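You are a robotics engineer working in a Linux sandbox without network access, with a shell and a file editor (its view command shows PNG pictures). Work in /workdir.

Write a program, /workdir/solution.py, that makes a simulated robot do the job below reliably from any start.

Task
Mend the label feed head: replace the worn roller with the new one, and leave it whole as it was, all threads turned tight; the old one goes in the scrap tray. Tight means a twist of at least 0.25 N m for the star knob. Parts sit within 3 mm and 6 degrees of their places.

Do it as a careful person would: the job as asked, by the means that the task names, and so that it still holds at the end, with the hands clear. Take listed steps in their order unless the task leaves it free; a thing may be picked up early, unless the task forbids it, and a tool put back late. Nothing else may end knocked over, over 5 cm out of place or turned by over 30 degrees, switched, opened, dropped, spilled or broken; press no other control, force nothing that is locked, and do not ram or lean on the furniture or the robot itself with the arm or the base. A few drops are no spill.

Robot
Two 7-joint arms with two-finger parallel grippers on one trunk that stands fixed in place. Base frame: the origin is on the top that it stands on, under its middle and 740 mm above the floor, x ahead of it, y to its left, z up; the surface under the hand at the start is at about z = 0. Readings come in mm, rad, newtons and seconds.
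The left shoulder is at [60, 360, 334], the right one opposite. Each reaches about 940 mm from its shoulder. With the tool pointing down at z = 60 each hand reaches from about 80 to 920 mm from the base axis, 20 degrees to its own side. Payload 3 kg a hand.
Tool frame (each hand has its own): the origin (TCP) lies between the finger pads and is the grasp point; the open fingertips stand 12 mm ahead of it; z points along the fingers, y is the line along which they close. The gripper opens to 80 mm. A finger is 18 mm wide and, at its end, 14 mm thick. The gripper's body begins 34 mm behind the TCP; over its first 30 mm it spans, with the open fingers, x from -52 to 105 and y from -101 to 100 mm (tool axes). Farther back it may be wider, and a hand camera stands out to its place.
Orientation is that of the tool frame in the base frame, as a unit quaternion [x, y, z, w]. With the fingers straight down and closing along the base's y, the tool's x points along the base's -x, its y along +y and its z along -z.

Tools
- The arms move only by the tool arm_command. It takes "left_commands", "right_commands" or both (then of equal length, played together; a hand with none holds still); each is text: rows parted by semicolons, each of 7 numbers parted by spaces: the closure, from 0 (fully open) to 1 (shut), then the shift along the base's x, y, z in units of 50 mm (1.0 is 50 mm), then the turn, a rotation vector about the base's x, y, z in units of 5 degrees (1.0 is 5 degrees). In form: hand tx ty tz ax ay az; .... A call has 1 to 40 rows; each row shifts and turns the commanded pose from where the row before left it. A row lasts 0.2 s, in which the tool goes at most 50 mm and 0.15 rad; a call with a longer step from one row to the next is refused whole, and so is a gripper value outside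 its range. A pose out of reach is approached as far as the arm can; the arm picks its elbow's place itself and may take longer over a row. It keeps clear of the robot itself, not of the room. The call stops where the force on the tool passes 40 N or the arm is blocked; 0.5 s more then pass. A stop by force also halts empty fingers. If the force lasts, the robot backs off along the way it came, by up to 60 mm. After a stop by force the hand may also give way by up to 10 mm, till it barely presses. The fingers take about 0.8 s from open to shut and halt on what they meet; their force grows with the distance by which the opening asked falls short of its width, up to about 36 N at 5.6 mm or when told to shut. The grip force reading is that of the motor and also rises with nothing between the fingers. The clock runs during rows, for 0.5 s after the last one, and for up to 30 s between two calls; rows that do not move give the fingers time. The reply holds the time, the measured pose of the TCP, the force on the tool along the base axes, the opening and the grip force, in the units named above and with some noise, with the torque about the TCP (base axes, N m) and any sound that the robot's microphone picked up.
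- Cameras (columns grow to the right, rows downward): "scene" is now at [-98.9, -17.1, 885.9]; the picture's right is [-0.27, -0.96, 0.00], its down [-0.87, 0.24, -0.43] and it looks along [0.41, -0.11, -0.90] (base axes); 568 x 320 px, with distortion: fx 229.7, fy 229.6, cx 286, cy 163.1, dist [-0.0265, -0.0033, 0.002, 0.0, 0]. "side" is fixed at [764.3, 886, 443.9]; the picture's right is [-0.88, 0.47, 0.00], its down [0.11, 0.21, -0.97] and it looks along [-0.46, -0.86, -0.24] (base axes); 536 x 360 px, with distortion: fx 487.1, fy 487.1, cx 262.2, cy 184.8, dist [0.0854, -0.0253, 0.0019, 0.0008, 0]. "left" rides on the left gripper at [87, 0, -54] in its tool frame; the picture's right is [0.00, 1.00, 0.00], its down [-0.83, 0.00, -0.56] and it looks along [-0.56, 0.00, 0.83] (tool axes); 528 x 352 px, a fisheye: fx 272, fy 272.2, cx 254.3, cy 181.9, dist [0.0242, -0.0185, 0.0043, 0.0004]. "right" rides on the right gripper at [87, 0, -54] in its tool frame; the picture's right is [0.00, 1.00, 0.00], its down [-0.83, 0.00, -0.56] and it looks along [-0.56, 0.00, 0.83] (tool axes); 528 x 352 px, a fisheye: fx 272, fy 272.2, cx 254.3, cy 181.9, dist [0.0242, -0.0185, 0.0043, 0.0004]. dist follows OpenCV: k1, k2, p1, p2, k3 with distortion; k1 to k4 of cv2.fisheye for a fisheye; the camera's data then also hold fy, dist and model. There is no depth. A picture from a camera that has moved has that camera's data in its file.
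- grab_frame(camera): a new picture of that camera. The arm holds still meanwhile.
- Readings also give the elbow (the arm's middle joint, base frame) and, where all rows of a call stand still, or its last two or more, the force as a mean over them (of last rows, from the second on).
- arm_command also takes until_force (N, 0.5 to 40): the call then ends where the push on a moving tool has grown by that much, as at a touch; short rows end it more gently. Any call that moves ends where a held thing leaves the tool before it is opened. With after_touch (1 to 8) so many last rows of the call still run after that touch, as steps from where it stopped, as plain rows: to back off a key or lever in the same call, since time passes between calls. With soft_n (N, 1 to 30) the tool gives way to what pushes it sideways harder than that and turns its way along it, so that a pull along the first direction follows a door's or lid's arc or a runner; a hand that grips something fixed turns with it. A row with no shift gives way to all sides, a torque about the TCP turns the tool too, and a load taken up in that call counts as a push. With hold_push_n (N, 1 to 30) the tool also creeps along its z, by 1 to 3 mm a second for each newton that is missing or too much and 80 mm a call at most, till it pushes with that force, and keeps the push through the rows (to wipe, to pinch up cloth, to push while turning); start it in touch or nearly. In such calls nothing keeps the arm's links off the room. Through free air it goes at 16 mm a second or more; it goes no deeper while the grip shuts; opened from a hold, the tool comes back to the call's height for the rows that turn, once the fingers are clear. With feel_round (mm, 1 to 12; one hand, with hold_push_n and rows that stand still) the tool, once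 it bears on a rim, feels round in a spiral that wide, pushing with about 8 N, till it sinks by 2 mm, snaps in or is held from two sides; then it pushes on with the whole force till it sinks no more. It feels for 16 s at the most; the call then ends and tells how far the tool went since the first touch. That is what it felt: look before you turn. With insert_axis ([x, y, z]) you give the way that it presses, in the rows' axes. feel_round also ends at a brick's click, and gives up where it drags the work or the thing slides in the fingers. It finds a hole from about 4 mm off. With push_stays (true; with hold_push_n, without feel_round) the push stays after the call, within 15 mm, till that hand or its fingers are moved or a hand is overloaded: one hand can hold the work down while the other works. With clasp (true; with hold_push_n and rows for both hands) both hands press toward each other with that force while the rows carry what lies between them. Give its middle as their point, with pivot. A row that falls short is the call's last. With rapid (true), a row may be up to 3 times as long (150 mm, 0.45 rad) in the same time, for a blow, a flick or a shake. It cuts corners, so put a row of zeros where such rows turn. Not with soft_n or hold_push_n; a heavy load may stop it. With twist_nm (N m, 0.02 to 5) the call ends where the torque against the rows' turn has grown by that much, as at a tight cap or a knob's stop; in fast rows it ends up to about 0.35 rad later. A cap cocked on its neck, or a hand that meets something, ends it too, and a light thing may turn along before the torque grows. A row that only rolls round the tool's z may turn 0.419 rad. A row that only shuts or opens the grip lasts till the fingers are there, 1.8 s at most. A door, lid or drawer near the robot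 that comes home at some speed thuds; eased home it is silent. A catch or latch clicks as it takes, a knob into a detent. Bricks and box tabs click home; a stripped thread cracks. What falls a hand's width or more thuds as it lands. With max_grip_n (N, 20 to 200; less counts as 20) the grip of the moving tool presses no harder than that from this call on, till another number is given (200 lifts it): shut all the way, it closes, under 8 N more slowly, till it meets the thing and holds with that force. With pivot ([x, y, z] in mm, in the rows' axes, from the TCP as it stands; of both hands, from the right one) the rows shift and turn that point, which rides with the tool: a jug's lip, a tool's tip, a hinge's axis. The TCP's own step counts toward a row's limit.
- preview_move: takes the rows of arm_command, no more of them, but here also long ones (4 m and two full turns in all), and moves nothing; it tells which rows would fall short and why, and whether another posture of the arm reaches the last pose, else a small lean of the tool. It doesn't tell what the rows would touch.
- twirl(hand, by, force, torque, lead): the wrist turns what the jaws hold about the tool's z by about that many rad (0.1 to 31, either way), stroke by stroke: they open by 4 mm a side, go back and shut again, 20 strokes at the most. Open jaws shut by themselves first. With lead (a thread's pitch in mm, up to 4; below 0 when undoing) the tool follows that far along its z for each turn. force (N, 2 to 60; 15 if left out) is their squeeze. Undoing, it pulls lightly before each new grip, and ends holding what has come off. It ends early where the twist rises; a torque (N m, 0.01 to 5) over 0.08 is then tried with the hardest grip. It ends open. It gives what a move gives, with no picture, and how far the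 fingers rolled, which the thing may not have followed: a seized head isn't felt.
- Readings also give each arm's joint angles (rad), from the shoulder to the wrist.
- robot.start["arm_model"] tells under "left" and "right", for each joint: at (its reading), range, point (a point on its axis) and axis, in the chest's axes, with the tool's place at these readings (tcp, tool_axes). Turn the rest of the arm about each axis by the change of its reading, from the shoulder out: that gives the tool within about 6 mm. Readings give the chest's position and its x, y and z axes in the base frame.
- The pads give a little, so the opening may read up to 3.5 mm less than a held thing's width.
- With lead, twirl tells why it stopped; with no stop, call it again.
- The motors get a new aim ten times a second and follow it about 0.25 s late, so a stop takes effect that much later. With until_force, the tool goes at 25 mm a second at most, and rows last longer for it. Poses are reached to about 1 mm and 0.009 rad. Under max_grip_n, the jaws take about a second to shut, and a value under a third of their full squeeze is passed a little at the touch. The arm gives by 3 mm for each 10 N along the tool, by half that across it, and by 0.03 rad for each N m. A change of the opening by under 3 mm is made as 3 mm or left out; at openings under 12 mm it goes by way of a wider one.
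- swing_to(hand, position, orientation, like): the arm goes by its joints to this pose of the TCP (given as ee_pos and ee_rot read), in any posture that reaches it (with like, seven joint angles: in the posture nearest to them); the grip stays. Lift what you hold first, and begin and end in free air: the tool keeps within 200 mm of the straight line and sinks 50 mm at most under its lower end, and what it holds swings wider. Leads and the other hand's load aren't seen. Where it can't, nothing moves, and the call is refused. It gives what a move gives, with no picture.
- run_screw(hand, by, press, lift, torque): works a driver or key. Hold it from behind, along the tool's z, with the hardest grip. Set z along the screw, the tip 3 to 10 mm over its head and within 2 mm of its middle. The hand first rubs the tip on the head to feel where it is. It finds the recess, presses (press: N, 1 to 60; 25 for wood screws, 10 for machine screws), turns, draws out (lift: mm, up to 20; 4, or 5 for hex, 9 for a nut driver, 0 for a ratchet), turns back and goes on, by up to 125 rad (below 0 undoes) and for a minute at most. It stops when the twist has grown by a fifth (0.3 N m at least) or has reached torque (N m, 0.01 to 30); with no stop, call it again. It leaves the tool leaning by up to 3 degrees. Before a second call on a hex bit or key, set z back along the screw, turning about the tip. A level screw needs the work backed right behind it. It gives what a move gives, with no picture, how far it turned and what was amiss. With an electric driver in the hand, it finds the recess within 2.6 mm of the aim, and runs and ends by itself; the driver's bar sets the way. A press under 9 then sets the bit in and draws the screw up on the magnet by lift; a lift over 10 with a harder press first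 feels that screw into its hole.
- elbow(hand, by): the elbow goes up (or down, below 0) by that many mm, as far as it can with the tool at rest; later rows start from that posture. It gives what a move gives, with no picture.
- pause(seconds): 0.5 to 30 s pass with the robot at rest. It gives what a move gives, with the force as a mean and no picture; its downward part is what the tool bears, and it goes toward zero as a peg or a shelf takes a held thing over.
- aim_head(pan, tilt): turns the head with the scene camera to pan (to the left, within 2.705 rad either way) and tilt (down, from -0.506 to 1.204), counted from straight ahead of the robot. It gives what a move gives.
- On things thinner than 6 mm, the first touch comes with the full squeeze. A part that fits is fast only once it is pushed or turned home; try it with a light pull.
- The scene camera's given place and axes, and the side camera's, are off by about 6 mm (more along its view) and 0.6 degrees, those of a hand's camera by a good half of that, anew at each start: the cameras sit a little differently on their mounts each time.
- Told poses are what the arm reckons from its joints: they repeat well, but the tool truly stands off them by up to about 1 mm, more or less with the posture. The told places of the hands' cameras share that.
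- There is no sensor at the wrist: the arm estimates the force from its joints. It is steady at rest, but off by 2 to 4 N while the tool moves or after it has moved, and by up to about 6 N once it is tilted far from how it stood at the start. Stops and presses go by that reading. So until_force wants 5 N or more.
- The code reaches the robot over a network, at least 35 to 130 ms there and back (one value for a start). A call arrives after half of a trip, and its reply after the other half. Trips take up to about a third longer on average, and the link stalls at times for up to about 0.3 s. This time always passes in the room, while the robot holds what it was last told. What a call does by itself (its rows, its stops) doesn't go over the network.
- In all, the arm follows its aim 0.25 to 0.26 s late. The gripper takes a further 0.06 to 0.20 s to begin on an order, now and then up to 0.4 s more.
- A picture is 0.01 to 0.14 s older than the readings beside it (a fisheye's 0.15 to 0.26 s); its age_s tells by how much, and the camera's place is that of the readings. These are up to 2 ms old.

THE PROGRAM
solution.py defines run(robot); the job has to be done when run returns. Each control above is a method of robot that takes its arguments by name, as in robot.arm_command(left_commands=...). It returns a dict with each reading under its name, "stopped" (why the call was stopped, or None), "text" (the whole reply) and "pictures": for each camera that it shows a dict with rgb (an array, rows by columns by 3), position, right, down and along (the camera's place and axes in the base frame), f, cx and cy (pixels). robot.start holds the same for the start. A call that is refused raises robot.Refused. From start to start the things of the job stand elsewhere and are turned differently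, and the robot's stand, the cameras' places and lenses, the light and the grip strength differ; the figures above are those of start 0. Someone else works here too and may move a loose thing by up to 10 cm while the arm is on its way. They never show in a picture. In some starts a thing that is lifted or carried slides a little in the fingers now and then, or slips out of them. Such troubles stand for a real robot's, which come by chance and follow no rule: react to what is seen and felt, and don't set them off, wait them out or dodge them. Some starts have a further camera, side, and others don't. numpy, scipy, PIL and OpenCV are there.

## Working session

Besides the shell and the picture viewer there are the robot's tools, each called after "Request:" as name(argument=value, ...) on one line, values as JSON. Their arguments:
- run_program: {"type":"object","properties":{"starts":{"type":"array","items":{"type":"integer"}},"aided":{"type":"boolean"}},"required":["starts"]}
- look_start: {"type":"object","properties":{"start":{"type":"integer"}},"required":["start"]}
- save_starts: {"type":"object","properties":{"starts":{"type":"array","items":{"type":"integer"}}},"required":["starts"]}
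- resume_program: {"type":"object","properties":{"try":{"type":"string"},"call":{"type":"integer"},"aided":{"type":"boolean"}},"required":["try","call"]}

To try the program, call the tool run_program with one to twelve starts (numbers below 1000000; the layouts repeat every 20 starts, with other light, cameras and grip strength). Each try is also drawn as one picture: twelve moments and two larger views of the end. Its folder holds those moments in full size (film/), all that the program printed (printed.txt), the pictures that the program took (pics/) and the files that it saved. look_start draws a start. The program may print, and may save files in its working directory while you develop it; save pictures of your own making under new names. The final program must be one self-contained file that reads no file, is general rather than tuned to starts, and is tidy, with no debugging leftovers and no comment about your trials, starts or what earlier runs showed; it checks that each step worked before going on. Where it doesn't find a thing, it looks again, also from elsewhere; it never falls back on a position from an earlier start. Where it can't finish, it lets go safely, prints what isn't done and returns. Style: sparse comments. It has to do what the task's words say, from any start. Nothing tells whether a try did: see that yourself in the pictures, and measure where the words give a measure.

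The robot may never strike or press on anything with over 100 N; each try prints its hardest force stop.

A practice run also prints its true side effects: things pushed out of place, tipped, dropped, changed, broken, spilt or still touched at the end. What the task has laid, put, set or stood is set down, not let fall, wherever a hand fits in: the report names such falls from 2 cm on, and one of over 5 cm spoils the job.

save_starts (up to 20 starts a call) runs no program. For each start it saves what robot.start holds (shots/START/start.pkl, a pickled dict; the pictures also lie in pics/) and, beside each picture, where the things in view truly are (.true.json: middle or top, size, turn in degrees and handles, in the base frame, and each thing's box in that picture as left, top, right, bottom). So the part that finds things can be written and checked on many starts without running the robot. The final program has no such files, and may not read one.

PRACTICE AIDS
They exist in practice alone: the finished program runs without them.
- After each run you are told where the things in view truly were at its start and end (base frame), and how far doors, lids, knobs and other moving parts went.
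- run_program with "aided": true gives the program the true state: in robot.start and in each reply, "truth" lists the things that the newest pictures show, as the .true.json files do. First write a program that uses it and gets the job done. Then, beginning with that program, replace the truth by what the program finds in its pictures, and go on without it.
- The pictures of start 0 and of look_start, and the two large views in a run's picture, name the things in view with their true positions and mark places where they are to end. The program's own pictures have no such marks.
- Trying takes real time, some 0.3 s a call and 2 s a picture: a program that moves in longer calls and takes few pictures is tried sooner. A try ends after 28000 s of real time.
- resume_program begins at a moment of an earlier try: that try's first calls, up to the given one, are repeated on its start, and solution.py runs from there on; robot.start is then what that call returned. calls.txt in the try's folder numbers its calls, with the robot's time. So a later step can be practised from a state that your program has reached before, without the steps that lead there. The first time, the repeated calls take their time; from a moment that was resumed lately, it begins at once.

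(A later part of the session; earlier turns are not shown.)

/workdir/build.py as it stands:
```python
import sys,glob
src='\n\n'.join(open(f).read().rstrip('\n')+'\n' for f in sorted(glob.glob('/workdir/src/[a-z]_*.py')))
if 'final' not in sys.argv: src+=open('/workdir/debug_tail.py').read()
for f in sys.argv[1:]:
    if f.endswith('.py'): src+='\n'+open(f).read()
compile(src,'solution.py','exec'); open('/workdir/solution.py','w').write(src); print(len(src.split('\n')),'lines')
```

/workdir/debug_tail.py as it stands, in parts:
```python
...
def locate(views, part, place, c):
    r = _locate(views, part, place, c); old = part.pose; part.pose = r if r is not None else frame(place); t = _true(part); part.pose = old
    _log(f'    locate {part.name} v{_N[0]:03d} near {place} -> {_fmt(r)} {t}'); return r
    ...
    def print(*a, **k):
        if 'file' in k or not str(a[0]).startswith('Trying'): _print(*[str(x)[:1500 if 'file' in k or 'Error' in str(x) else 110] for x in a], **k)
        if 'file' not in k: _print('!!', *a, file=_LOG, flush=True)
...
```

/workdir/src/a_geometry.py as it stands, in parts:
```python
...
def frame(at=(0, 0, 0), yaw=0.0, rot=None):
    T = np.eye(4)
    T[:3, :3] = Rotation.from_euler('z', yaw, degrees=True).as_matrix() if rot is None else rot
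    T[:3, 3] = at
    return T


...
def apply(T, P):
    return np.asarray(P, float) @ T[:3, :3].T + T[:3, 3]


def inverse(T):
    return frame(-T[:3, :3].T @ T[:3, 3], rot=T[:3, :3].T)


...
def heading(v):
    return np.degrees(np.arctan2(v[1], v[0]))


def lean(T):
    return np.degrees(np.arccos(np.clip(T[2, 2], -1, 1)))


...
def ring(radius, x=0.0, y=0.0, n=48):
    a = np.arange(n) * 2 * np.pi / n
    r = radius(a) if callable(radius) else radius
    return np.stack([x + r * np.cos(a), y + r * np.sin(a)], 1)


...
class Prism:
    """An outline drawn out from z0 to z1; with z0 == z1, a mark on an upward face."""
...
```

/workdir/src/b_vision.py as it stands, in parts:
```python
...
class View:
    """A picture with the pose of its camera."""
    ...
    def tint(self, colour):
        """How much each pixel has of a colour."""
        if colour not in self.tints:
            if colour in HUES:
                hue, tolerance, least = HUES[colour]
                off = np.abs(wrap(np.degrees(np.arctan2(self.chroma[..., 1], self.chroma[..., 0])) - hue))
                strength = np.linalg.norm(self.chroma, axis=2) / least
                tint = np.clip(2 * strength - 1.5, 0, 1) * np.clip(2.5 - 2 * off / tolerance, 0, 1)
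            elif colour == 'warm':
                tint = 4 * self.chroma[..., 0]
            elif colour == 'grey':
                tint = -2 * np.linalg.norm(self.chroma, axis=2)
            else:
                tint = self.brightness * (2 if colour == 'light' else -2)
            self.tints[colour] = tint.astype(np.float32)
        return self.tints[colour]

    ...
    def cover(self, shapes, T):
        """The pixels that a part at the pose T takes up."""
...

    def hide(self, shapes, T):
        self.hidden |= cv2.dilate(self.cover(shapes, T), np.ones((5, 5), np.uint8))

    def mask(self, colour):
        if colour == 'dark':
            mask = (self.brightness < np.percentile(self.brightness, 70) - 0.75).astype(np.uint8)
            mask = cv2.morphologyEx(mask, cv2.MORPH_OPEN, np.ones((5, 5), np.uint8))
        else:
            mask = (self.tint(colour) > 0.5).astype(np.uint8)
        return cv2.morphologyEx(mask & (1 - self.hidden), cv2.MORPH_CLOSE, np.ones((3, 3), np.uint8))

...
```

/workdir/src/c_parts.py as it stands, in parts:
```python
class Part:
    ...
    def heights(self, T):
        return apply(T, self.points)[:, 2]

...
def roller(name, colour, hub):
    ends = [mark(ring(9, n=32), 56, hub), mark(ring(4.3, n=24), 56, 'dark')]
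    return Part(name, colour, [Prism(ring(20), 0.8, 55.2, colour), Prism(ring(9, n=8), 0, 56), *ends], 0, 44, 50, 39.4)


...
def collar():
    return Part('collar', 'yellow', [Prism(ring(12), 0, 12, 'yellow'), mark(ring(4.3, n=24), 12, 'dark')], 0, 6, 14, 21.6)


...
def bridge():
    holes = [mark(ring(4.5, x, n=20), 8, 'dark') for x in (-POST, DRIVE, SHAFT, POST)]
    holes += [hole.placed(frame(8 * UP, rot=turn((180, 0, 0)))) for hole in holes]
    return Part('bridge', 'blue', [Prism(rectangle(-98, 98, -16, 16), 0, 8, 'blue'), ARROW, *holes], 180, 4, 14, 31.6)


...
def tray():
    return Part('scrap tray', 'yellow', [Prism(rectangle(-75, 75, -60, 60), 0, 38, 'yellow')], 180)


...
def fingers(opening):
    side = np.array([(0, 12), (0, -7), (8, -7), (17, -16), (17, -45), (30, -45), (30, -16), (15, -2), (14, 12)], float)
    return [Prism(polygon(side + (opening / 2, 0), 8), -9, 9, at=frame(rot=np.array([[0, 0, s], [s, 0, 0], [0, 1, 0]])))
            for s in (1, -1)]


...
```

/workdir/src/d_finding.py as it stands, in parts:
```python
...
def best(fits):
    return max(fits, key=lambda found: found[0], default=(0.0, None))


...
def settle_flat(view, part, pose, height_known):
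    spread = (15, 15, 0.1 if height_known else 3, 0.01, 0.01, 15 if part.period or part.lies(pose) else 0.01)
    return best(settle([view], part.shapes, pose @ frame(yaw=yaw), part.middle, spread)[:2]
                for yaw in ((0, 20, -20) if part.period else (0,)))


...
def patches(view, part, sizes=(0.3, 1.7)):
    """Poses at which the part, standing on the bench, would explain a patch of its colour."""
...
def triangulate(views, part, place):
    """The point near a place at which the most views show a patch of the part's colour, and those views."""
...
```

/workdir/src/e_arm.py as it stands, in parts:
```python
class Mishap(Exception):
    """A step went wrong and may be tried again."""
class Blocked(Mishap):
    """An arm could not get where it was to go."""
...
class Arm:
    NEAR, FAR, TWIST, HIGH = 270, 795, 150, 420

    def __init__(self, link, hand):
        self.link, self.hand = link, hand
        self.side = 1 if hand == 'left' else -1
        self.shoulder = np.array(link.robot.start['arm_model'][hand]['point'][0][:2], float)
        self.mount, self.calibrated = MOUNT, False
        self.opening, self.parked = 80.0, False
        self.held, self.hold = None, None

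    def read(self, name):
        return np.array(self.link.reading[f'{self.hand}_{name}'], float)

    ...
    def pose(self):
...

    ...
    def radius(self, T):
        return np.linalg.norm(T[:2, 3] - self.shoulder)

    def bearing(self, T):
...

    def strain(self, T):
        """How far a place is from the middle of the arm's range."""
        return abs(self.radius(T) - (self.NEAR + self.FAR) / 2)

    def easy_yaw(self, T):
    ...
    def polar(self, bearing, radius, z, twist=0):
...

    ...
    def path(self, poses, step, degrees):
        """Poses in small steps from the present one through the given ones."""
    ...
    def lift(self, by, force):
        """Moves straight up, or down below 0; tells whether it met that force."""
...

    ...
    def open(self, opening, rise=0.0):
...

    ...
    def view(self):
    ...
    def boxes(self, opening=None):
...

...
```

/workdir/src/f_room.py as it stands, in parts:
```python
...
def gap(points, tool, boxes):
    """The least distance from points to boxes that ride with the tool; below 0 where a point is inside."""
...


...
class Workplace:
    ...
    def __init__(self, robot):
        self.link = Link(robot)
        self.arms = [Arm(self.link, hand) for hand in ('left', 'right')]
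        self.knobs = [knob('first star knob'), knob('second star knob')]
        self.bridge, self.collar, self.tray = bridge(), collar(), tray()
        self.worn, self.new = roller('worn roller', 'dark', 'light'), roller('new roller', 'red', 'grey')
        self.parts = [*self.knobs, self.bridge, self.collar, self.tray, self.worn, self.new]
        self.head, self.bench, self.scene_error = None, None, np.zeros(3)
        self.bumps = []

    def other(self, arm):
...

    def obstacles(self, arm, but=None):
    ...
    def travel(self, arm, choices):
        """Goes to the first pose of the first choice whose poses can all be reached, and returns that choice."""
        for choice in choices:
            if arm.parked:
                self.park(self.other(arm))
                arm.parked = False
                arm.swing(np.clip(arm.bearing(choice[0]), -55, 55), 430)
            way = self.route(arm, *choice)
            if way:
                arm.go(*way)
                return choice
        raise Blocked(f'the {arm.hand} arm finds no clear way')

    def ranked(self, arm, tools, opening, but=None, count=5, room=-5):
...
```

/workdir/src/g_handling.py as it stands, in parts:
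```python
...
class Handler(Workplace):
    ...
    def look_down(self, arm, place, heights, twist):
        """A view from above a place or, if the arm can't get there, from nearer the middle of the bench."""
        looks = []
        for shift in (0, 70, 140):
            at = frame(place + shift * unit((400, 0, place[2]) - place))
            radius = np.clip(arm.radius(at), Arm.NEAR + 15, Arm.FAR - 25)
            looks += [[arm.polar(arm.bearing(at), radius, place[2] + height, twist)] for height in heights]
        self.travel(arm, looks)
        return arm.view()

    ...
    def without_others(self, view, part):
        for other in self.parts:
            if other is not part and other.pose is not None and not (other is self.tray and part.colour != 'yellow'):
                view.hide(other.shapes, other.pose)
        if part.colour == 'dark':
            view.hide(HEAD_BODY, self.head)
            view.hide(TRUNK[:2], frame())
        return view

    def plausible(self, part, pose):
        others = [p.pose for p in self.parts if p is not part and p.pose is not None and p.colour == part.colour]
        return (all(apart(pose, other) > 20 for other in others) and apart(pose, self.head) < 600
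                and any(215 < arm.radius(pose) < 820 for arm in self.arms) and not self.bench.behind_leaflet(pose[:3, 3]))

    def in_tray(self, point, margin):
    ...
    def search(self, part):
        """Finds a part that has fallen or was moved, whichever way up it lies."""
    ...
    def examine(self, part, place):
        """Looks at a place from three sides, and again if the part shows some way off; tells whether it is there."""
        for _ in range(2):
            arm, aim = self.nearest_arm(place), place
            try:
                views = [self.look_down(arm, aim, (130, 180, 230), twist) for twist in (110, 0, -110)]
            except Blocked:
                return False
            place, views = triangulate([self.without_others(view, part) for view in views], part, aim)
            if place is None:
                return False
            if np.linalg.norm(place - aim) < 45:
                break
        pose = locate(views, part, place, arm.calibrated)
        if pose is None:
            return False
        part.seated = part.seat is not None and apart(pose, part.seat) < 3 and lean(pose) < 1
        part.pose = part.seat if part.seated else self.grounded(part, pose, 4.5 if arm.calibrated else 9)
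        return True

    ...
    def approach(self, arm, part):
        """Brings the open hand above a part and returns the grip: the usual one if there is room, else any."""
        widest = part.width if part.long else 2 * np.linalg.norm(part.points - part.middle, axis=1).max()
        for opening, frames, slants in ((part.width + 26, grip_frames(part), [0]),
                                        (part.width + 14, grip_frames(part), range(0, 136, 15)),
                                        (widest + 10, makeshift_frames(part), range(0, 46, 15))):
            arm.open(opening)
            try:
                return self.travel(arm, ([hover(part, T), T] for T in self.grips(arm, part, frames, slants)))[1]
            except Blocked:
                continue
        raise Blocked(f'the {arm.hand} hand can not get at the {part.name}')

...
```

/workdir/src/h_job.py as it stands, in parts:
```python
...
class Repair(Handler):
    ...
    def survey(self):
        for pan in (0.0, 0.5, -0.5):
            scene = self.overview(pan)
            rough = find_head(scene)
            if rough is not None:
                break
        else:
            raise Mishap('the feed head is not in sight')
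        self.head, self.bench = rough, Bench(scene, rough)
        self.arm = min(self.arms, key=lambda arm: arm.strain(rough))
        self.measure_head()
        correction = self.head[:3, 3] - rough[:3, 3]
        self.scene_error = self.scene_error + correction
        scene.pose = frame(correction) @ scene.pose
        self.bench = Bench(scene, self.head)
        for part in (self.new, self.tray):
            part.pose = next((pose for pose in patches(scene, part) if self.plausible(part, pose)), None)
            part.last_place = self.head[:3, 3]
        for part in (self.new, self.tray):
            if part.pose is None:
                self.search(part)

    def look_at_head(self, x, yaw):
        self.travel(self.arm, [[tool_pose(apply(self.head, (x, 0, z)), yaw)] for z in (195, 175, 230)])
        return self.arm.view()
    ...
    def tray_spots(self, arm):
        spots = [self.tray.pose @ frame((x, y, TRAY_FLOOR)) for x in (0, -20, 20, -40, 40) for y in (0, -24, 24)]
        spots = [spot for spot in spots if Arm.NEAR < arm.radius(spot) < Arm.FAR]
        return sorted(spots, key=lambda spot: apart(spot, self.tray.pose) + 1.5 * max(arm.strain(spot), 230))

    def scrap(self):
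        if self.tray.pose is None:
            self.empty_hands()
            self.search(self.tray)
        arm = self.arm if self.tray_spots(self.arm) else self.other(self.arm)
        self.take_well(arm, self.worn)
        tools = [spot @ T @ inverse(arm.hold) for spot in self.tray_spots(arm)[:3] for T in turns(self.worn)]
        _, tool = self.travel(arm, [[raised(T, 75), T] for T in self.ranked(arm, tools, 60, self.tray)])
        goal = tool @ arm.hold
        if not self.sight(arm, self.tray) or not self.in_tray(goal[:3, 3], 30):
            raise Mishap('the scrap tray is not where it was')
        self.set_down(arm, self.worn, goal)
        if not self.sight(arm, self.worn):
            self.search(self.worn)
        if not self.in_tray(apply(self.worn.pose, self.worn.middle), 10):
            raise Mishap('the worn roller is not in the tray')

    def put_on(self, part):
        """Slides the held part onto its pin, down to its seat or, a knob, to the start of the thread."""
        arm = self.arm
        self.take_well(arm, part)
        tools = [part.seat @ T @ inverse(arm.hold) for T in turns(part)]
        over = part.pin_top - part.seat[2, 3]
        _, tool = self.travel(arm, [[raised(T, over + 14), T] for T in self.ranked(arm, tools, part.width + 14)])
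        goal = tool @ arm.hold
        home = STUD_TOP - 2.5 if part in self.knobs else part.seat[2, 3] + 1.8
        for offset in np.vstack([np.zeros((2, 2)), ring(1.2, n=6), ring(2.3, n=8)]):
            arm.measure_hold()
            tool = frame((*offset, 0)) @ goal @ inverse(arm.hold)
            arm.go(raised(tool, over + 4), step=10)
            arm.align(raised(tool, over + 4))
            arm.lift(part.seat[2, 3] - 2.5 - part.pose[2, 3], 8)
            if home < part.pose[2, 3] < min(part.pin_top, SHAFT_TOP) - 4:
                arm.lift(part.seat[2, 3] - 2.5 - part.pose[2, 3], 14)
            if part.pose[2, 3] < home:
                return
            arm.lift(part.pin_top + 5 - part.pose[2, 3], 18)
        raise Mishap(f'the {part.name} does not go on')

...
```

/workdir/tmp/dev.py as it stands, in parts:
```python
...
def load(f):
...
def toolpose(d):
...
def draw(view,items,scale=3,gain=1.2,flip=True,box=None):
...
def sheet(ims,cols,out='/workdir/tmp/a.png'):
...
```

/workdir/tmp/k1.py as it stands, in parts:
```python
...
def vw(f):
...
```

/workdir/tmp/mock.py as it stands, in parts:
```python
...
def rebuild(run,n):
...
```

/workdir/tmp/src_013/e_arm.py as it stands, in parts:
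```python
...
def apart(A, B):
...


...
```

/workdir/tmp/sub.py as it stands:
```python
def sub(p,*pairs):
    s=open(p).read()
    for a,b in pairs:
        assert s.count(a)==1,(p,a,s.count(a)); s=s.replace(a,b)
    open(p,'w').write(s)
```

View /workdir/tmp/a.png

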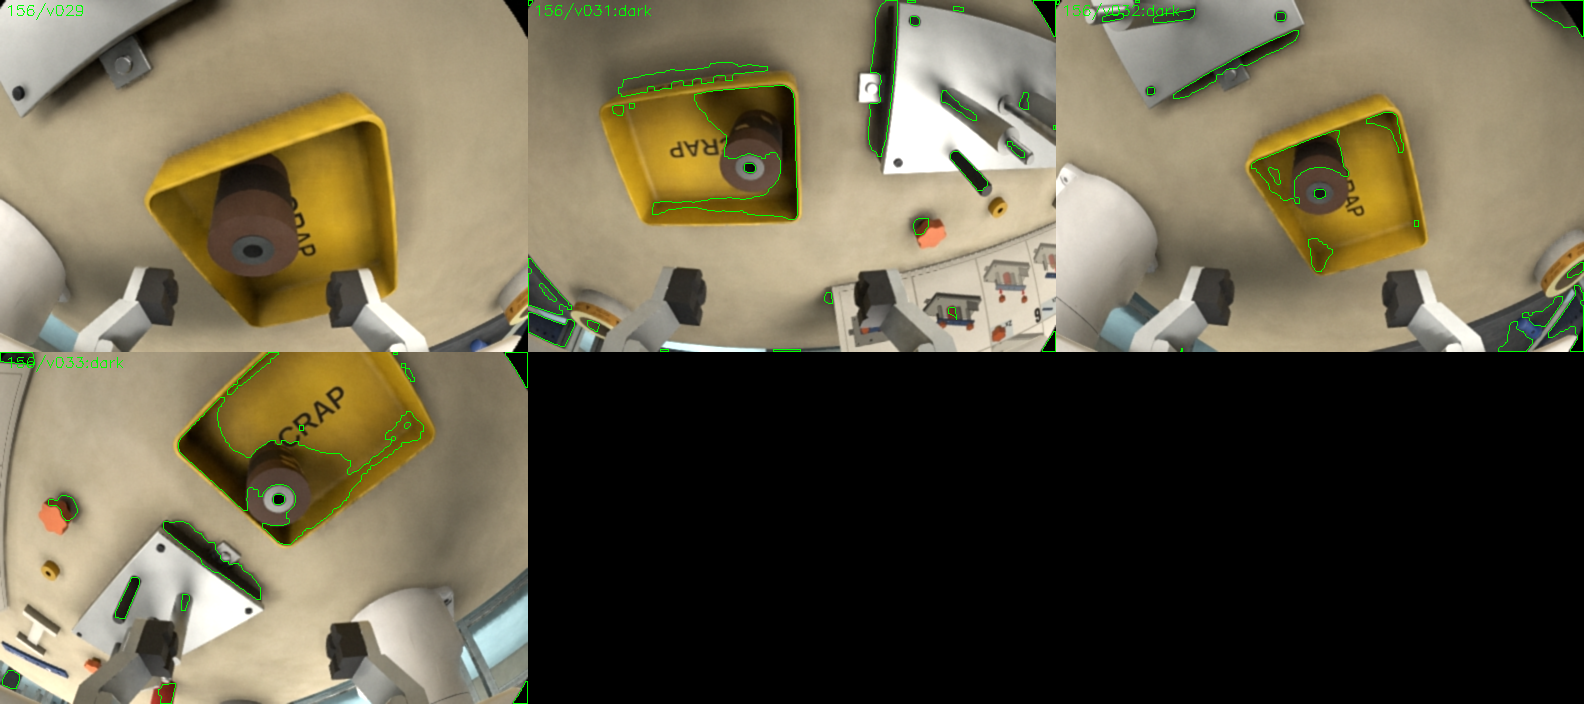

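```bash
cd /workdir && cat > tmp/c1.py <<'E'
exec(open('/workdir/tmp/dev.py').read())
import re,os
np.set_printoptions(precision=2,suppress=True,linewidth=200)
W=roller('w','dark','light')
rows=[]
for log in sorted(glob.glob('/workdir/runs/0[12][0256789]_*/log.txt')):
    m=re.findall(r'sight (\w+) worn roller v(\d+) True \[([^\]]*)\]',open(log).read())
    if not m: continue
    h,n,p=m[-1]; f=os.path.dirname(log)+f'/v{n}.pkl'
    if not os.path.exists(f): continue
    d=load(f); v=View(d['pic'],toolpose(d)@d['mount']); T=frame([float(x) for x in p.split()])
    top=cv2.erode(v.cover([Prism(ring(19),55,55.2)],T)&(1-v.cover([Prism(ring(11),55,56)],T)),np.ones((3,3),np.uint8))>0
    side=cv2.erode(v.cover([Prism(ring(19),20,55)],T)&(1-v.cover([Prism(ring(21),55,56)],T)),np.ones((3,3),np.uint8))>0
    if top.sum()<10 or side.sum()<10: continue
    p70=np.percentile(v.brightness,70)
    rows.append([*np.median(v.chroma[top],0),np.median(v.brightness[top])-p70,*np.median(v.chroma[side],0),np.median(v.brightness[side])-p70,*np.median(v.chroma.reshape(-1,2),0)])
rows=np.array(rows); print(len(rows)); print('top rg gb br | side rg gb br | median rg gb')
print(np.percentile(rows,[0,5,25,50,75,95,100],axis=0))
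hue=np.degrees(np.arctan2(rows[:,1],rows[:,0])); print(np.percentile(hue,[0,5,50,95,100]))
hue=np.degrees(np.arctan2(rows[:,4],rows[:,3])); print(np.percentile(hue,[0,5,50,95,100]))
print(np.percentile(rows[:,0]-rows[:,6],[0,5,50,95,100]),np.percentile(rows[:,3]-rows[:,6],[0,5,50,95,100]))
E
python tmp/c1.py
```

```text
33
top rg gb br | side rg gb br | median rg gb
[[ 0.12  0.06 -1.28  0.19  0.19 -1.53 -0.02  0.09]
 [ 0.13  0.08 -1.05  0.21  0.25 -1.49  0.01  0.12]
 [ 0.19  0.13 -0.91  0.26  0.39 -1.43  0.07  0.17]
 [ 0.23  0.14 -0.86  0.3   0.46 -1.36  0.09  0.19]
 [ 0.25  0.18 -0.83  0.34  0.51 -1.29  0.1   0.2 ]
 [ 0.29  0.22 -0.69  0.37  0.59 -1.12  0.13  0.24]
 [ 0.31  0.25 -0.59  0.38  0.68 -0.95  0.16  0.25]]
[24.16 26.29 33.62 41.35 47.89]
[36.99 41.76 57.44 62.93 65.53]
[0.07 0.12 0.14 0.18 0.2 ] [0.16 0.17 0.23 0.25 0.26]
```

```bash
cd /workdir && cat tmp/l3.py; cat tmp/w2.py; cat > tmp/e1.py <<'E'
exec(open('tmp/sub.py').read())
sub('src/b_vision.py',
("""            elif colour == 'grey':
""", """            elif colour == 'brown':
                tint = -2 * self.brightness - 3 * np.maximum(self.chroma[..., 1] - 0.35, 0)
            elif colour == 'grey':
"""),
("""        if colour == 'dark':
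            mask = (self.brightness < np.percentile(self.brightness, 70) - 0.75).astype(np.uint8)
            mask = cv2.morphologyEx(mask, cv2.MORPH_OPEN, np.ones((5, 5), np.uint8))
""", """        if colour == 'brown':
            red, yellow = cv2.split(cv2.GaussianBlur(self.chroma - np.median(self.chroma, (0, 1)), (0, 0), 1.0))
            dark = np.percentile(self.brightness, 70) - self.brightness > np.where(red > 0.08, 0.45, 0.75)
            mask = (dark & (red < 0.45) & (np.abs(yellow - 0.1) < 0.4)).astype(np.uint8)
            mask = cv2.morphologyEx(mask, cv2.MORPH_OPEN, np.ones((5, 5), np.uint8))
"""))
sub('src/f_room.py', ("roller('worn roller', 'dark', 'light')", "roller('worn roller', 'brown', 'light')"))
sub('src/g_handling.py', ("if part.colour == 'dark':", "if part is self.worn:"))
E
python tmp/e1.py; grep -l 'locate worn' runs/0{16,17,18,19,20,22}*/log.txt; python tmp/w2.py 022_start156/v029:brown 022_start156/v031:brown 022_start156/v032:brown 022_start156/v033:brown 022_start156/v030:brown 022_start156/v037:brown
```

```text
exec(open('/workdir/tmp/mock.py').read())
exec(open('/workdir/tmp/k1.py').read().split("if __name__")[0].split('\n',2)[2])
import time,re
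from multiprocessing import Pool
cases=[]
for run in sorted(glob.glob(f'runs/{sys.argv[1]}_start*')):
    seen=set()
    for l in open(run+'/log.txt'):
        m=re.match(r'    locate (.*) v(\d+) near \[(.*?)\] -> (.*) \| true (.*?) err',l)
        if m and (m[1],m[5],m[4]=='None') not in seen:
            seen.add((m[1],m[5],m[4]=='None')); (len(sys.argv)<3 or sys.argv[2] in m[1]) and cases.append((run[5:],m[1],int(m[2]),np.array(m[3].split(),float),m[5]))
def one(c):
    run,name,n,place,true=c
    job,d=rebuild(run,n); part=next(p for p in job.parts if p.name==name)
    views=[vw(f'runs/{run}/v{k:03d}.pkl') for k in (n-2,n-1,n)]
    cal=not np.allclose(d['mount'],MOUNT)
    global best
    _b=best; got=[]
    def best(f):
        r=_b(f); got.append(r[0]); return r
    t=time.time(); pt,vs=triangulate([job.without_others(v,part) for v in views],part,place); T=None if pt is None else locate(vs,part,pt,cal); best=_b
    if T is not None: T=job.grounded(part,T,4.5 if cal else 9)
    return f"{run[-2:]} v{n} {name[:8]} cal={int(cal)} m={got[-1] if got else 0:.2f} {None if T is None else (apply(T,part.middle).round(1).tolist(),round(lean(T)),round(heading(T[:3,0])))} true {true} {time.time()-t:.1f}s"
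with Pool(4) as p:
    for r in p.map(one,cases): print(r)
exec(open('/workdir/tmp/k1.py').read().split("if __name__")[0])
ims=[]
for a in sys.argv[1:]:
    v=vw(f'runs/{a.split(":")[0]}.pkl')
    im=np.clip(v.rgb[...,::-1]*1.1,0,255).astype(np.uint8)
    if ':' in a:
        for c in cv2.findContours(v.mask(a.split(':')[1]),cv2.RETR_LIST,cv2.CHAIN_APPROX_NONE)[0]: cv2.polylines(im,[c],True,(0,255,0),1)
    cv2.putText(im,a[9:],(5,15),0,.5,(0,255,0)); ims.append(im)
sheet(ims,3)
runs/016_start47/log.txt
runs/016_start58/log.txt
runs/018_start81/log.txt
runs/020_start120/log.txt
runs/020_start135/log.txt
runs/020_start136/log.txt
runs/022_start155/log.txt
runs/022_start156/log.txt
```

View /workdir/tmp/a.png

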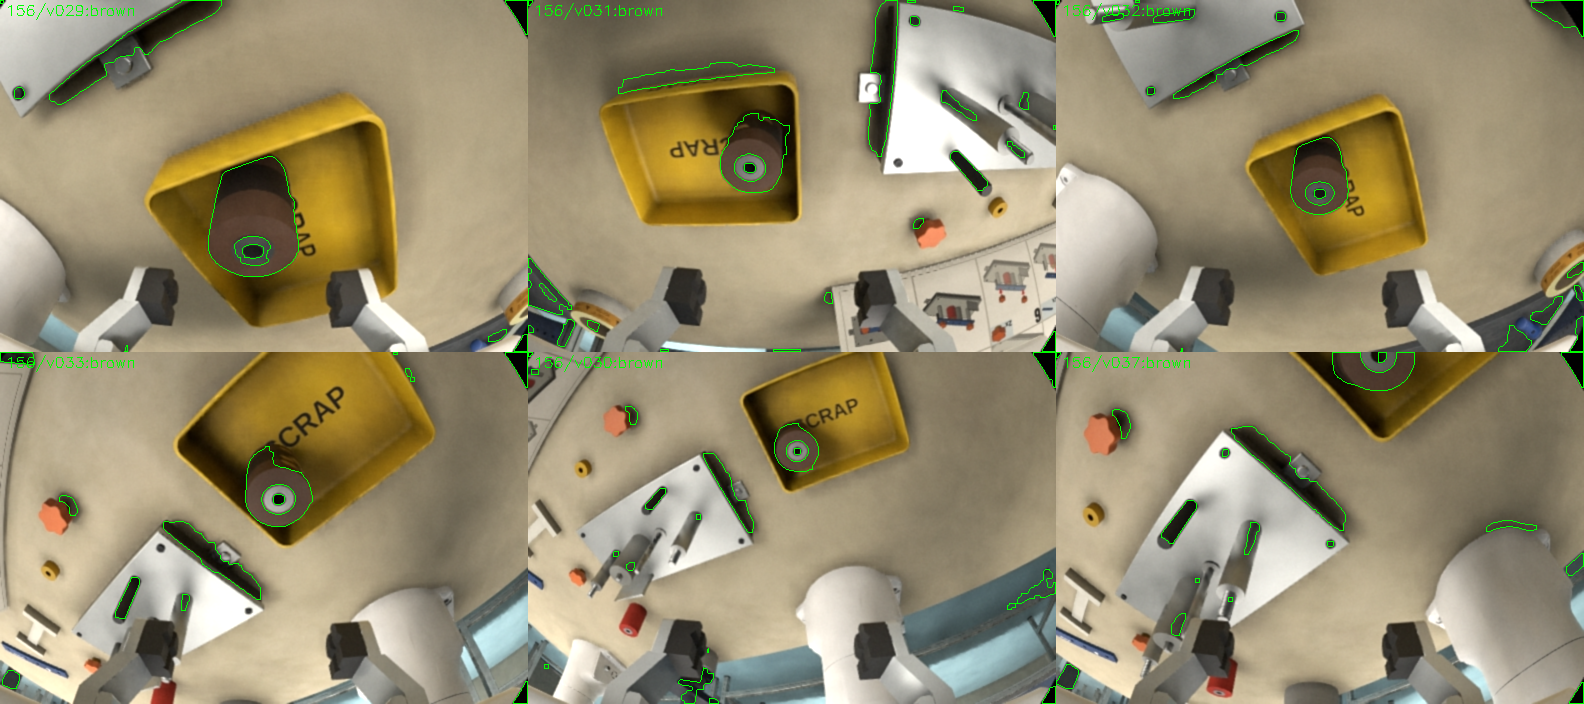

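```bash
cd /workdir && python tmp/l3.py '0[12][02689]' worn; cat > tmp/c2.py <<'E'
exec(open('/workdir/tmp/dev.py').read())
import re,os
Ws=[roller('w',c,'light') for c in ('dark','brown')]
out=[]
for log in sorted(glob.glob('/workdir/runs/0[12][0256789]_*/log.txt')):
    for l in open(log):
        m=re.match(r'    sight (\w+) worn roller v(\d+) \w+ .*',l)
        if not m: continue
        f=os.path.dirname(log)+f'/v{m[2]}.pkl'
        if not os.path.exists(f): continue
        d=load(f); v=View(d['pic'],toolpose(d)@d['mount']); T=d['poses']['worn roller']
        v.hidden=cv2.dilate(v.cover(fingers(d['read'][d['hand']+'_gripper_width']),toolpose(d)),np.ones((3,3),np.uint8))
        out.append([settle_flat(v,W,T,True)[0] for W in Ws])
out=np.array(out); print(len(out)); print(np.sort(out,0)[:8].round(2).T, out.mean(0))
E
python tmp/c2.py
```

```text
96
[[0.05 0.06 0.12 0.42 0.43 0.47 0.47 0.47]
 [0.05 0.06 0.18 0.42 0.43 0.47 0.47 0.47]] [0.84267979 0.8834903 ]Traceback (most recent call last):
  File "/workdir/tmp/l3.py", line 8, in <module>
    for l in open(run+'/log.txt'):
             ~~~~^^^^^^^^^^^^^^^^
FileNotFoundError: [Errno 2] No such file or directory: 'runs/010_start0/log.txt'
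```

```bash
cd /workdir && python tmp/l3.py '01[68]' worn; python tmp/l3.py '02[02]' worn | head -14; cat > tmp/c2.py <<'E'
exec(open('/workdir/tmp/dev.py').read())
import re,os
Ws=[roller('w',c,'light') for c in ('dark','brown')]
for log in sorted(glob.glob('/workdir/runs/0[12][56789]_*/log.txt')+glob.glob('/workdir/runs/02*/log.txt')):
    for l in open(log):
        m=re.match(r'    sight (\w+) worn roller v(\d+) \w+ .*',l)
        if not m: continue
        f=os.path.dirname(log)+f'/v{m[2]}.pkl'
        if not os.path.exists(f): continue
        d=load(f); v=View(d['pic'],toolpose(d)@d['mount']); T=d['poses']['worn roller']
        v.hidden=cv2.dilate(v.cover(fingers(d['read'][d['hand']+'_gripper_width']),toolpose(d)),np.ones((3,3),np.uint8))
        q=[settle_flat(v,W,T,True)[0] for W in Ws]
        if q[1]<0.75 or q[0]<0.65: print(f[14:],np.round(q,2),T[:3,3].round(),round(lean(T)),l[30:].strip()[:110])
E
python tmp/c2.py
```

```text
47 v30 worn rol cal=1 m=2.49 ([333.1, -46.4, 54.0], 0, -1) true [333.0, -46.0, 54.0] y-131.0 l0 4.3s
58 v24 worn rol cal=1 m=1.60 ([56.7, 283.6, 118.9], 33, -15) true [390.0, 32.0, 28.0] y-100.0 l0 3.0s
58 v28 worn rol cal=1 m=2.63 ([389.6, 32.1, 28.0], 0, 0) true [390.0, 32.0, 28.0] y-100.0 l0 4.1s
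81 v24 worn rol cal=0 m=0.42 None true [304.0, -224.0, 54.0] y-60.0 l0 4.9s
81 v28 worn rol cal=1 m=2.54 ([303.7, -224.1, 54.0], 0, 1) true [304.0, -224.0, 54.0] y-60.0 l0 2.8s
20 v24 worn rol cal=1 m=2.18 ([422.4, -213.6, 28.0], 0, 0) true [422.0, -214.0, 28.0] y-98.0 l180 1.1s
20 v38 worn rol cal=1 m=2.51 ([422.1, -214.1, 28.0], 0, 1) true [422.0, -214.0, 28.0] y-98.0 l180 5.1s
35 v27 worn rol cal=0 m=1.84 ([628.2, -780.0, 113.2], 49, 13) true [425.0, -241.0, 28.0] y-107.0 l0 4.7s
36 v33 worn rol cal=1 m=2.55 ([430.1, -173.2, 28.0], 0, 0) true [429.0, -173.0, 28.0] y-68.0 l180 3.9s
36 v43 worn rol cal=1 m=2.34 ([429.1, -173.1, 28.0], 0, 1) true [429.0, -173.0, 28.0] y-68.0 l180 4.6s
55 v32 worn rol cal=1 m=2.58 ([517.4, -113.2, 28.0], 0, 2) true [517.0, -113.0, 28.0] y-79.0 l0 1.8s
56 v33 worn rol cal=1 m=2.34 ([339.2, -378.1, 32.0], 0, 0) true [339.0, -378.0, 32.0] y-93.0 l0 1.8s
018_start80/v023.pkl [0.62 0.83] [ 294. -331.    4.] 0 3 True [ 294.3 -331.6    4. ] y-93.7 l0.0 | true [295.0, -331.0, 32.0] y-94.0 l0 err [-0.7 -0.6  0. ] q [0.64]
018_start81/v029.pkl [0.51 0.51] [ 304. -224.   29.] 0 9 False None  q [0.51, 0.23, 0.38]
018_start81/v038.pkl [0.47 0.47] [ 304. -224.   29.] 0 8 False None  q [0.46, 0.2, 0.39, 0.11]
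018_start81/v047.pkl [0.42 0.42] [ 304. -224.   29.] 0 7 False None  q [0.48, 0.25, 0.37]
018_start81/v056.pkl [0.47 0.47] [ 304. -224.   29.] 0 6 False None  q [0.5, 0.25, 0.37, 0.12]
018_start81/v065.pkl [0.49 0.49] [ 304. -224.   29.] 0 5 False None  q [0.51, 0.24, 0.37]
018_start81/v074.pkl [0.43 0.43] [ 304. -224.   29.] 0 4 False None  q [0.46, 0.23, 0.4]
018_start81/v083.pkl [0.52 0.52] [ 304. -224.   29.] 0 3 False None  q [0.51, 0.24, 0.37]
018_start81/v092.pkl [0.47 0.47] [ 304. -224.   29.] 0 2 False None  q [0.45, 0.24, 0.38]
020_start125/v032.pkl [0.66 0.67] [ 368. -474.    4.] 0 32 True [ 369.7 -473.5    4.1] y-127.4 l0.0 | true [370.0, -474.0, 32.0] y-128.0 l0 err [-0.3  0.5  0.1] q [0.
020_start135/v030.pkl [0.06 0.06] [ 634. -801.   94.] 49 30 False None  q [0.08]
020_start136/v036.pkl [0.12 0.18] [ 439. -159.   13.] 44 36 False None  q [0.17]
022_start155/v025.pkl [0.05 0.05] [ 440. -120.    0.] 0 25 False None  q [0.07, 0.55, 0.4, 0.05]
022_start156/v029.pkl [0.53 0.75] [ 338. -378.    4.] 0 9 False None  q [0.52, 0.08, 0.07, 0.32]
```

```bash
cd /workdir && cat > tmp/e1.py <<'E'
exec(open('tmp/sub.py').read())
sub('src/e_arm.py',
("    NEAR, FAR, TWIST, HIGH = 270, 795, 150, 420\n", "    NEAR, MIDDLE, FAR, TWIST, HIGH = 270, 522, 790, 150, 420\n"),
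("""        self.held, self.hold = None, None
""", """        self.held, self.hold = None, None
        self.balks = []
"""),
("""        \"\"\"How far a place is from the middle of the arm's range.\"\"\"
        return abs(self.radius(T) - (self.NEAR + self.FAR) / 2)
""", """        \"\"\"How far a place is from the middle of the arm's range; more where the arm has balked before.\"\"\"
        return abs(self.radius(T) - self.MIDDLE) + 100 * sum(apart(T, place) < 90 for place in self.balks)
"""))
sub('src/b_vision.py',
("""    def hide(self, shapes, T):
        self.hidden |= cv2.dilate(self.cover(shapes, T), np.ones((5, 5), np.uint8))
""", """    def hide(self, shapes, T, spare=None):
        \"\"\"Leaves out the pixels of some shapes, but for those in and around patches of the colour spare.\"\"\"
        kept = cv2.dilate(self.mask(spare), np.ones((15, 15), np.uint8)) if spare else 0
        self.hidden |= cv2.dilate(self.cover(shapes, T), np.ones((5, 5), np.uint8)) & (1 - kept)
"""))
sub('src/f_room.py',
("""        \"\"\"Goes to the first pose of the first choice whose poses can all be reached, and returns that choice.\"\"\"
        for choice in choices:
""", """        \"\"\"Goes to the first pose of the first choice whose poses can all be reached, and returns that choice.\"\"\"
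        choice = []
        for choice in choices:
"""),
("""        raise Blocked(f'the {arm.hand} arm finds no clear way')
""", """        arm.balks += choice[:1]
        raise Blocked(f'the {arm.hand} arm finds no clear way')
"""))
sub('src/g_handling.py',
("""Arm.NEAR + 15, Arm.FAR - 25)
            looks += [[arm.polar(arm.bearing(at), radius, place[2] + height, twist)] for height in heights]
        self.travel(arm, looks)
""", """Arm.NEAR + 20, Arm.FAR - 45)
            looks += [arm.polar(arm.bearing(at), radius, place[2] + height, twist) for height in heights]
        points = self.obstacles(arm)
        self.travel(arm, [[look] for look in looks if gap(points, look, arm.boxes()) > 10])
"""),
("""                view.hide(other.shapes, other.pose)
""", """                view.hide(other.shapes, other.pose, part.colour if other.seated and other.colour != part.colour else None)
"""),
("""        return (all(apart(pose, other) > 20 for other in others) and apart(pose, self.head) < 600
""", """        return (all(apart(pose, other) > 20 for other in others)
                and apart(pose, self.head) < (600 if part.heights(pose).min() < 45 else 170)
"""),
("""        if pose is None:
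            return False
        part.seated""", """        if pose is None or not self.plausible(part, pose):
            return False
        part.seated"""),
("""        raise Blocked(f'the {arm.hand} hand can not get at""", """        arm.balks.append(part.pose)
        raise Blocked(f'the {arm.hand} hand can not get at"""))
sub('src/h_job.py',
("if Arm.NEAR < arm.radius(spot) < Arm.FAR]", "if Arm.NEAR + 3 < arm.radius(spot) < Arm.FAR]"),
("1.5 * max(arm.strain(spot), 230))", "1.5 * max(arm.strain(spot), 220))"),
("""        arm = self.arm if self.tray_spots(self.arm) else self.other(self.arm)
""", """        strains = {arm: min(map(arm.strain, self.tray_spots(arm)), default=np.inf) for arm in self.arms}
        arm = self.arm if strains[self.arm] < 225 else min(self.arms, key=strains.get)
"""),
("""            arm.lift(part.pin_top + 5 - part.pose[2, 3], 18)
""", """            if arm.lift(part.pin_top + 5 - part.pose[2, 3], 18):
                if part in self.knobs:
                    return  # The thread has caught it.
                raise Mishap(f'the {part.name} sticks')
"""))
E
python tmp/e1.py && python build.py && python tmp/l3.py '022' star; cat > tmp/c3.py <<'E'
exec(open('/workdir/tmp/mock.py').read())
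for log in sorted(glob.glob('runs/02[02]*/log.txt')):
    run=log.split('/')[1]; job,d=rebuild(run,6); t=job.tray
    true=job.head@frame((270,45,0)); true=job.head[:3,3]+(45,-270,0)
    p=next((pose for pose in patches(job.scene,t)),None)
    if p is None: print(run,'none'); continue
    q,T=settle_flat(job.scene,t,p,True)
    print(run[9:],(p[:3,3]-true)[:2].round(),round(heading(p[:3,0])),round(q,2),(T[:3,3]-true)[:2].round(),round(heading(T[:3,0])))
E
python tmp/c3.py
```

```text
1595 lines
47 v60 second s cal=1 m=2.07 ([307.9, -25.7, 138.0], 82, 77) true [305.0, -28.0, 125.0] y151.0 l0 4.1s
47 v101 second s cal=1 m=1.01 None true [305.0, -28.0, 125.0] y151.0 l0 5.2s
47 v108 second s cal=1 m=1.99 ([306.2, -29.8, 129.8], 64, 22) true [305.0, -28.0, 125.0] y109.0 l0 2.8s
56 v11 first st cal=1 m=2.79 ([411.6, -105.9, 11.3], 0, 30) true [411.0, -106.0, 12.0] y-90.0 l0 5.3s
120 [-3. -1.] 99 0.86 [-1.  0.] 91
121 [ 6. 35.] 146 0.45 [-20.  15.] -180
123 [-2.  7.] 126 0.71 [-5. -3.] 90
124 [-2. -2.] 101 0.98 [-0.  1.] 90
125 [ 7. 13.] 123 0.73 [-1. -1.] 90
127 [-7. -1.] 93 0.87 [-4.  0.] 91
130 [-3.  1.] 97 0.91 [-2.  4.] 90
132 [-3.  1.] 94 0.89 [0. 4.] 91
135 [16. 18.] 116 0.54 [-3.  1.] 90
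136 [-3.  4.] 103 0.69 [-5. -0.] 90
137 [-2. -1.] 80 0.96 [-0.  2.] 91
139 [-3.  3.] 91 0.69 [-1.  6.] 89
141 [ 4. 32.] 148 0.45 [-18.  12.] 180
142 [10. 29.] 147 0.61 [ 4. -3.] 92
143 [-0.  5.] 115 0.82 [-1. -4.] 90
145 [ 5. 12.] 121 0.53 [-5. -0.] 90
146 [ 5. 15.] 122 0.49 [-6. -0.] 90
147 [-3.  2.] 92 0.8 [-1.  5.] 90
149 [-9.  1.] 95 0.89 [-7.  4.] 90
151 [ 8. 35.] 143 0.47 [-4.  1.] 91
154 [-2. -5.] 95 0.99 [-3. -2.] 90
155 [20. 14.] 119 0.6 [-2. -4.] 91
156 [0. 4.] 107 0.83 [ 0. -1.] 90
158 [-3.  3.] 85 0.75 [-0.  7.] 89
```

```bash
cd /workdir && cat > tmp/c4.py <<'E'
exec(open('/workdir/tmp/mock.py').read())
exec(open('/workdir/tmp/k1.py').read().split("if __name__")[0].split('\n',2)[2])
run='022_start147'; job,d=rebuild(run,60); part=job.knobs[1]
job.bridge.seated=job.collar.seated=job.new.seated=job.knobs[0].seated=True
views=[job.without_others(vw(f'runs/{run}/v{k:03d}.pkl'),part) for k in (58,59,60)]
pt,vs=triangulate(views,part,np.array([378,-17,11.])); print(pt,len(vs))
T=locate(vs,part,pt,True); print(T if T is None else (apply(T,part.middle),lean(T)))
sheet([draw(v,[(s,inverse(v.pose)@(T if T is not None else part.seat)) for s in part.shapes if s.colour],1) for v in views],3)
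E
python tmp/c4.py
```

```text
[304.8 -27.6 129.7] 3
(array([304.7, -27.5, 124.8]), np.float64(8.537736462515939e-07))
```

View /workdir/tmp/a.png

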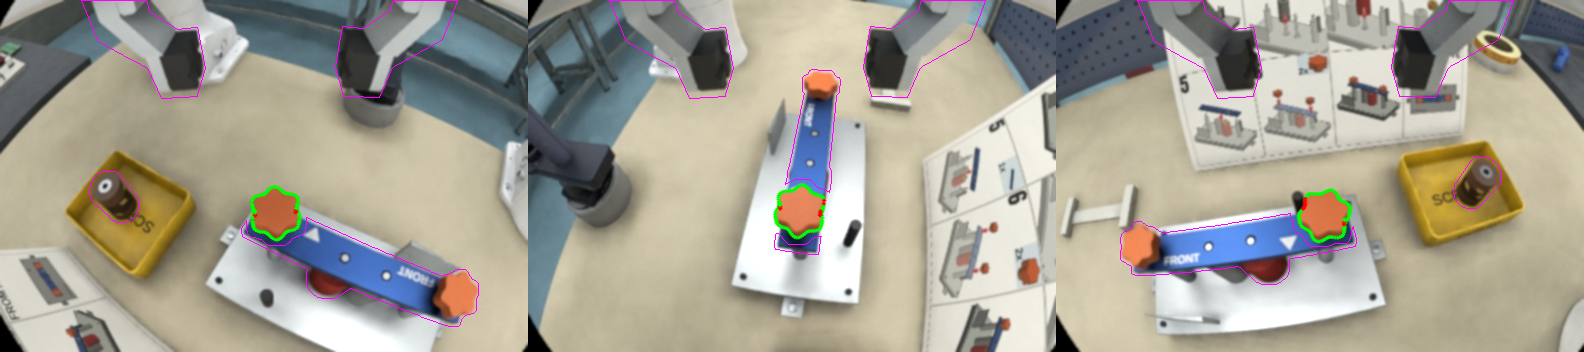

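```bash
cd /workdir && cat > tmp/e1.py <<'E'
exec(open('tmp/sub.py').read())
sub('src/h_job.py',
("""            part.last_place = self.head[:3, 3]
        for part in (self.new, self.tray):
            if part.pose is None:
                self.search(part)
""", """            part.last_place = self.head[:3, 3]
        if self.tray.pose is not None:
            self.tray.pose = best(settle_flat(scene, self.tray, self.tray.pose @ frame(yaw=yaw), True) for yaw in (0, 60, 120))[1]
        for part in (self.new, self.tray):
            if part.pose is None:
                self.search(part)
"""))
E
python tmp/e1.py && python build.py && sed -i 's/    q,T=settle_flat(job.scene,t,p,True)/    q,T=best(settle_flat(job.scene,t,p@frame(yaw=y),True) for y in (0,60,120))/' tmp/c3.py && python tmp/c3.py | cut -d' ' -f1,4- | tr '\n' '|'
```

```text
1597 lines
120 99 0.86 [-1.  0.] 91|121 35.] 146 0.55 [-4.  0.] -91|123 7.] 126 0.71 [-5. -3.] 90|124 101 0.98 [-0.  1.] 90|125 13.] 123 0.73 [-1. -1.] 90|127 93 0.88 [-3.  0.] 91|130 1.] 97 0.91 [-2.  4.] 90|132 1.] 94 0.89 [0. 4.] 91|135 116 0.54 [-3.  1.] 90|136 4.] 103 0.69 [-5. -0.] 90|137 80 0.96 [-0.  2.] 91|139 3.] 91 0.69 [-1.  6.] 89|141 32.] 148 0.59 [-2. -3.] -91|142 147 0.61 [ 4. -3.] 92|143 5.] 115 0.82 [-1. -4.] 90|145 12.] 121 0.54 [-5. -0.] -90|146 15.] 122 0.49 [-6. -0.] 90|147 2.] 92 0.8 [-1.  5.] -91|149 1.] 95 0.89 [-7.  4.] 90|151 35.] 143 0.47 [-4.  1.] -89|154 95 0.99 [-3. -2.] 90|155 119 0.6 [-2. -4.] 91|156 107 0.83 [ 0. -1.] 90|158 3.] 85 0.75 [-0.  7.] 89|
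```

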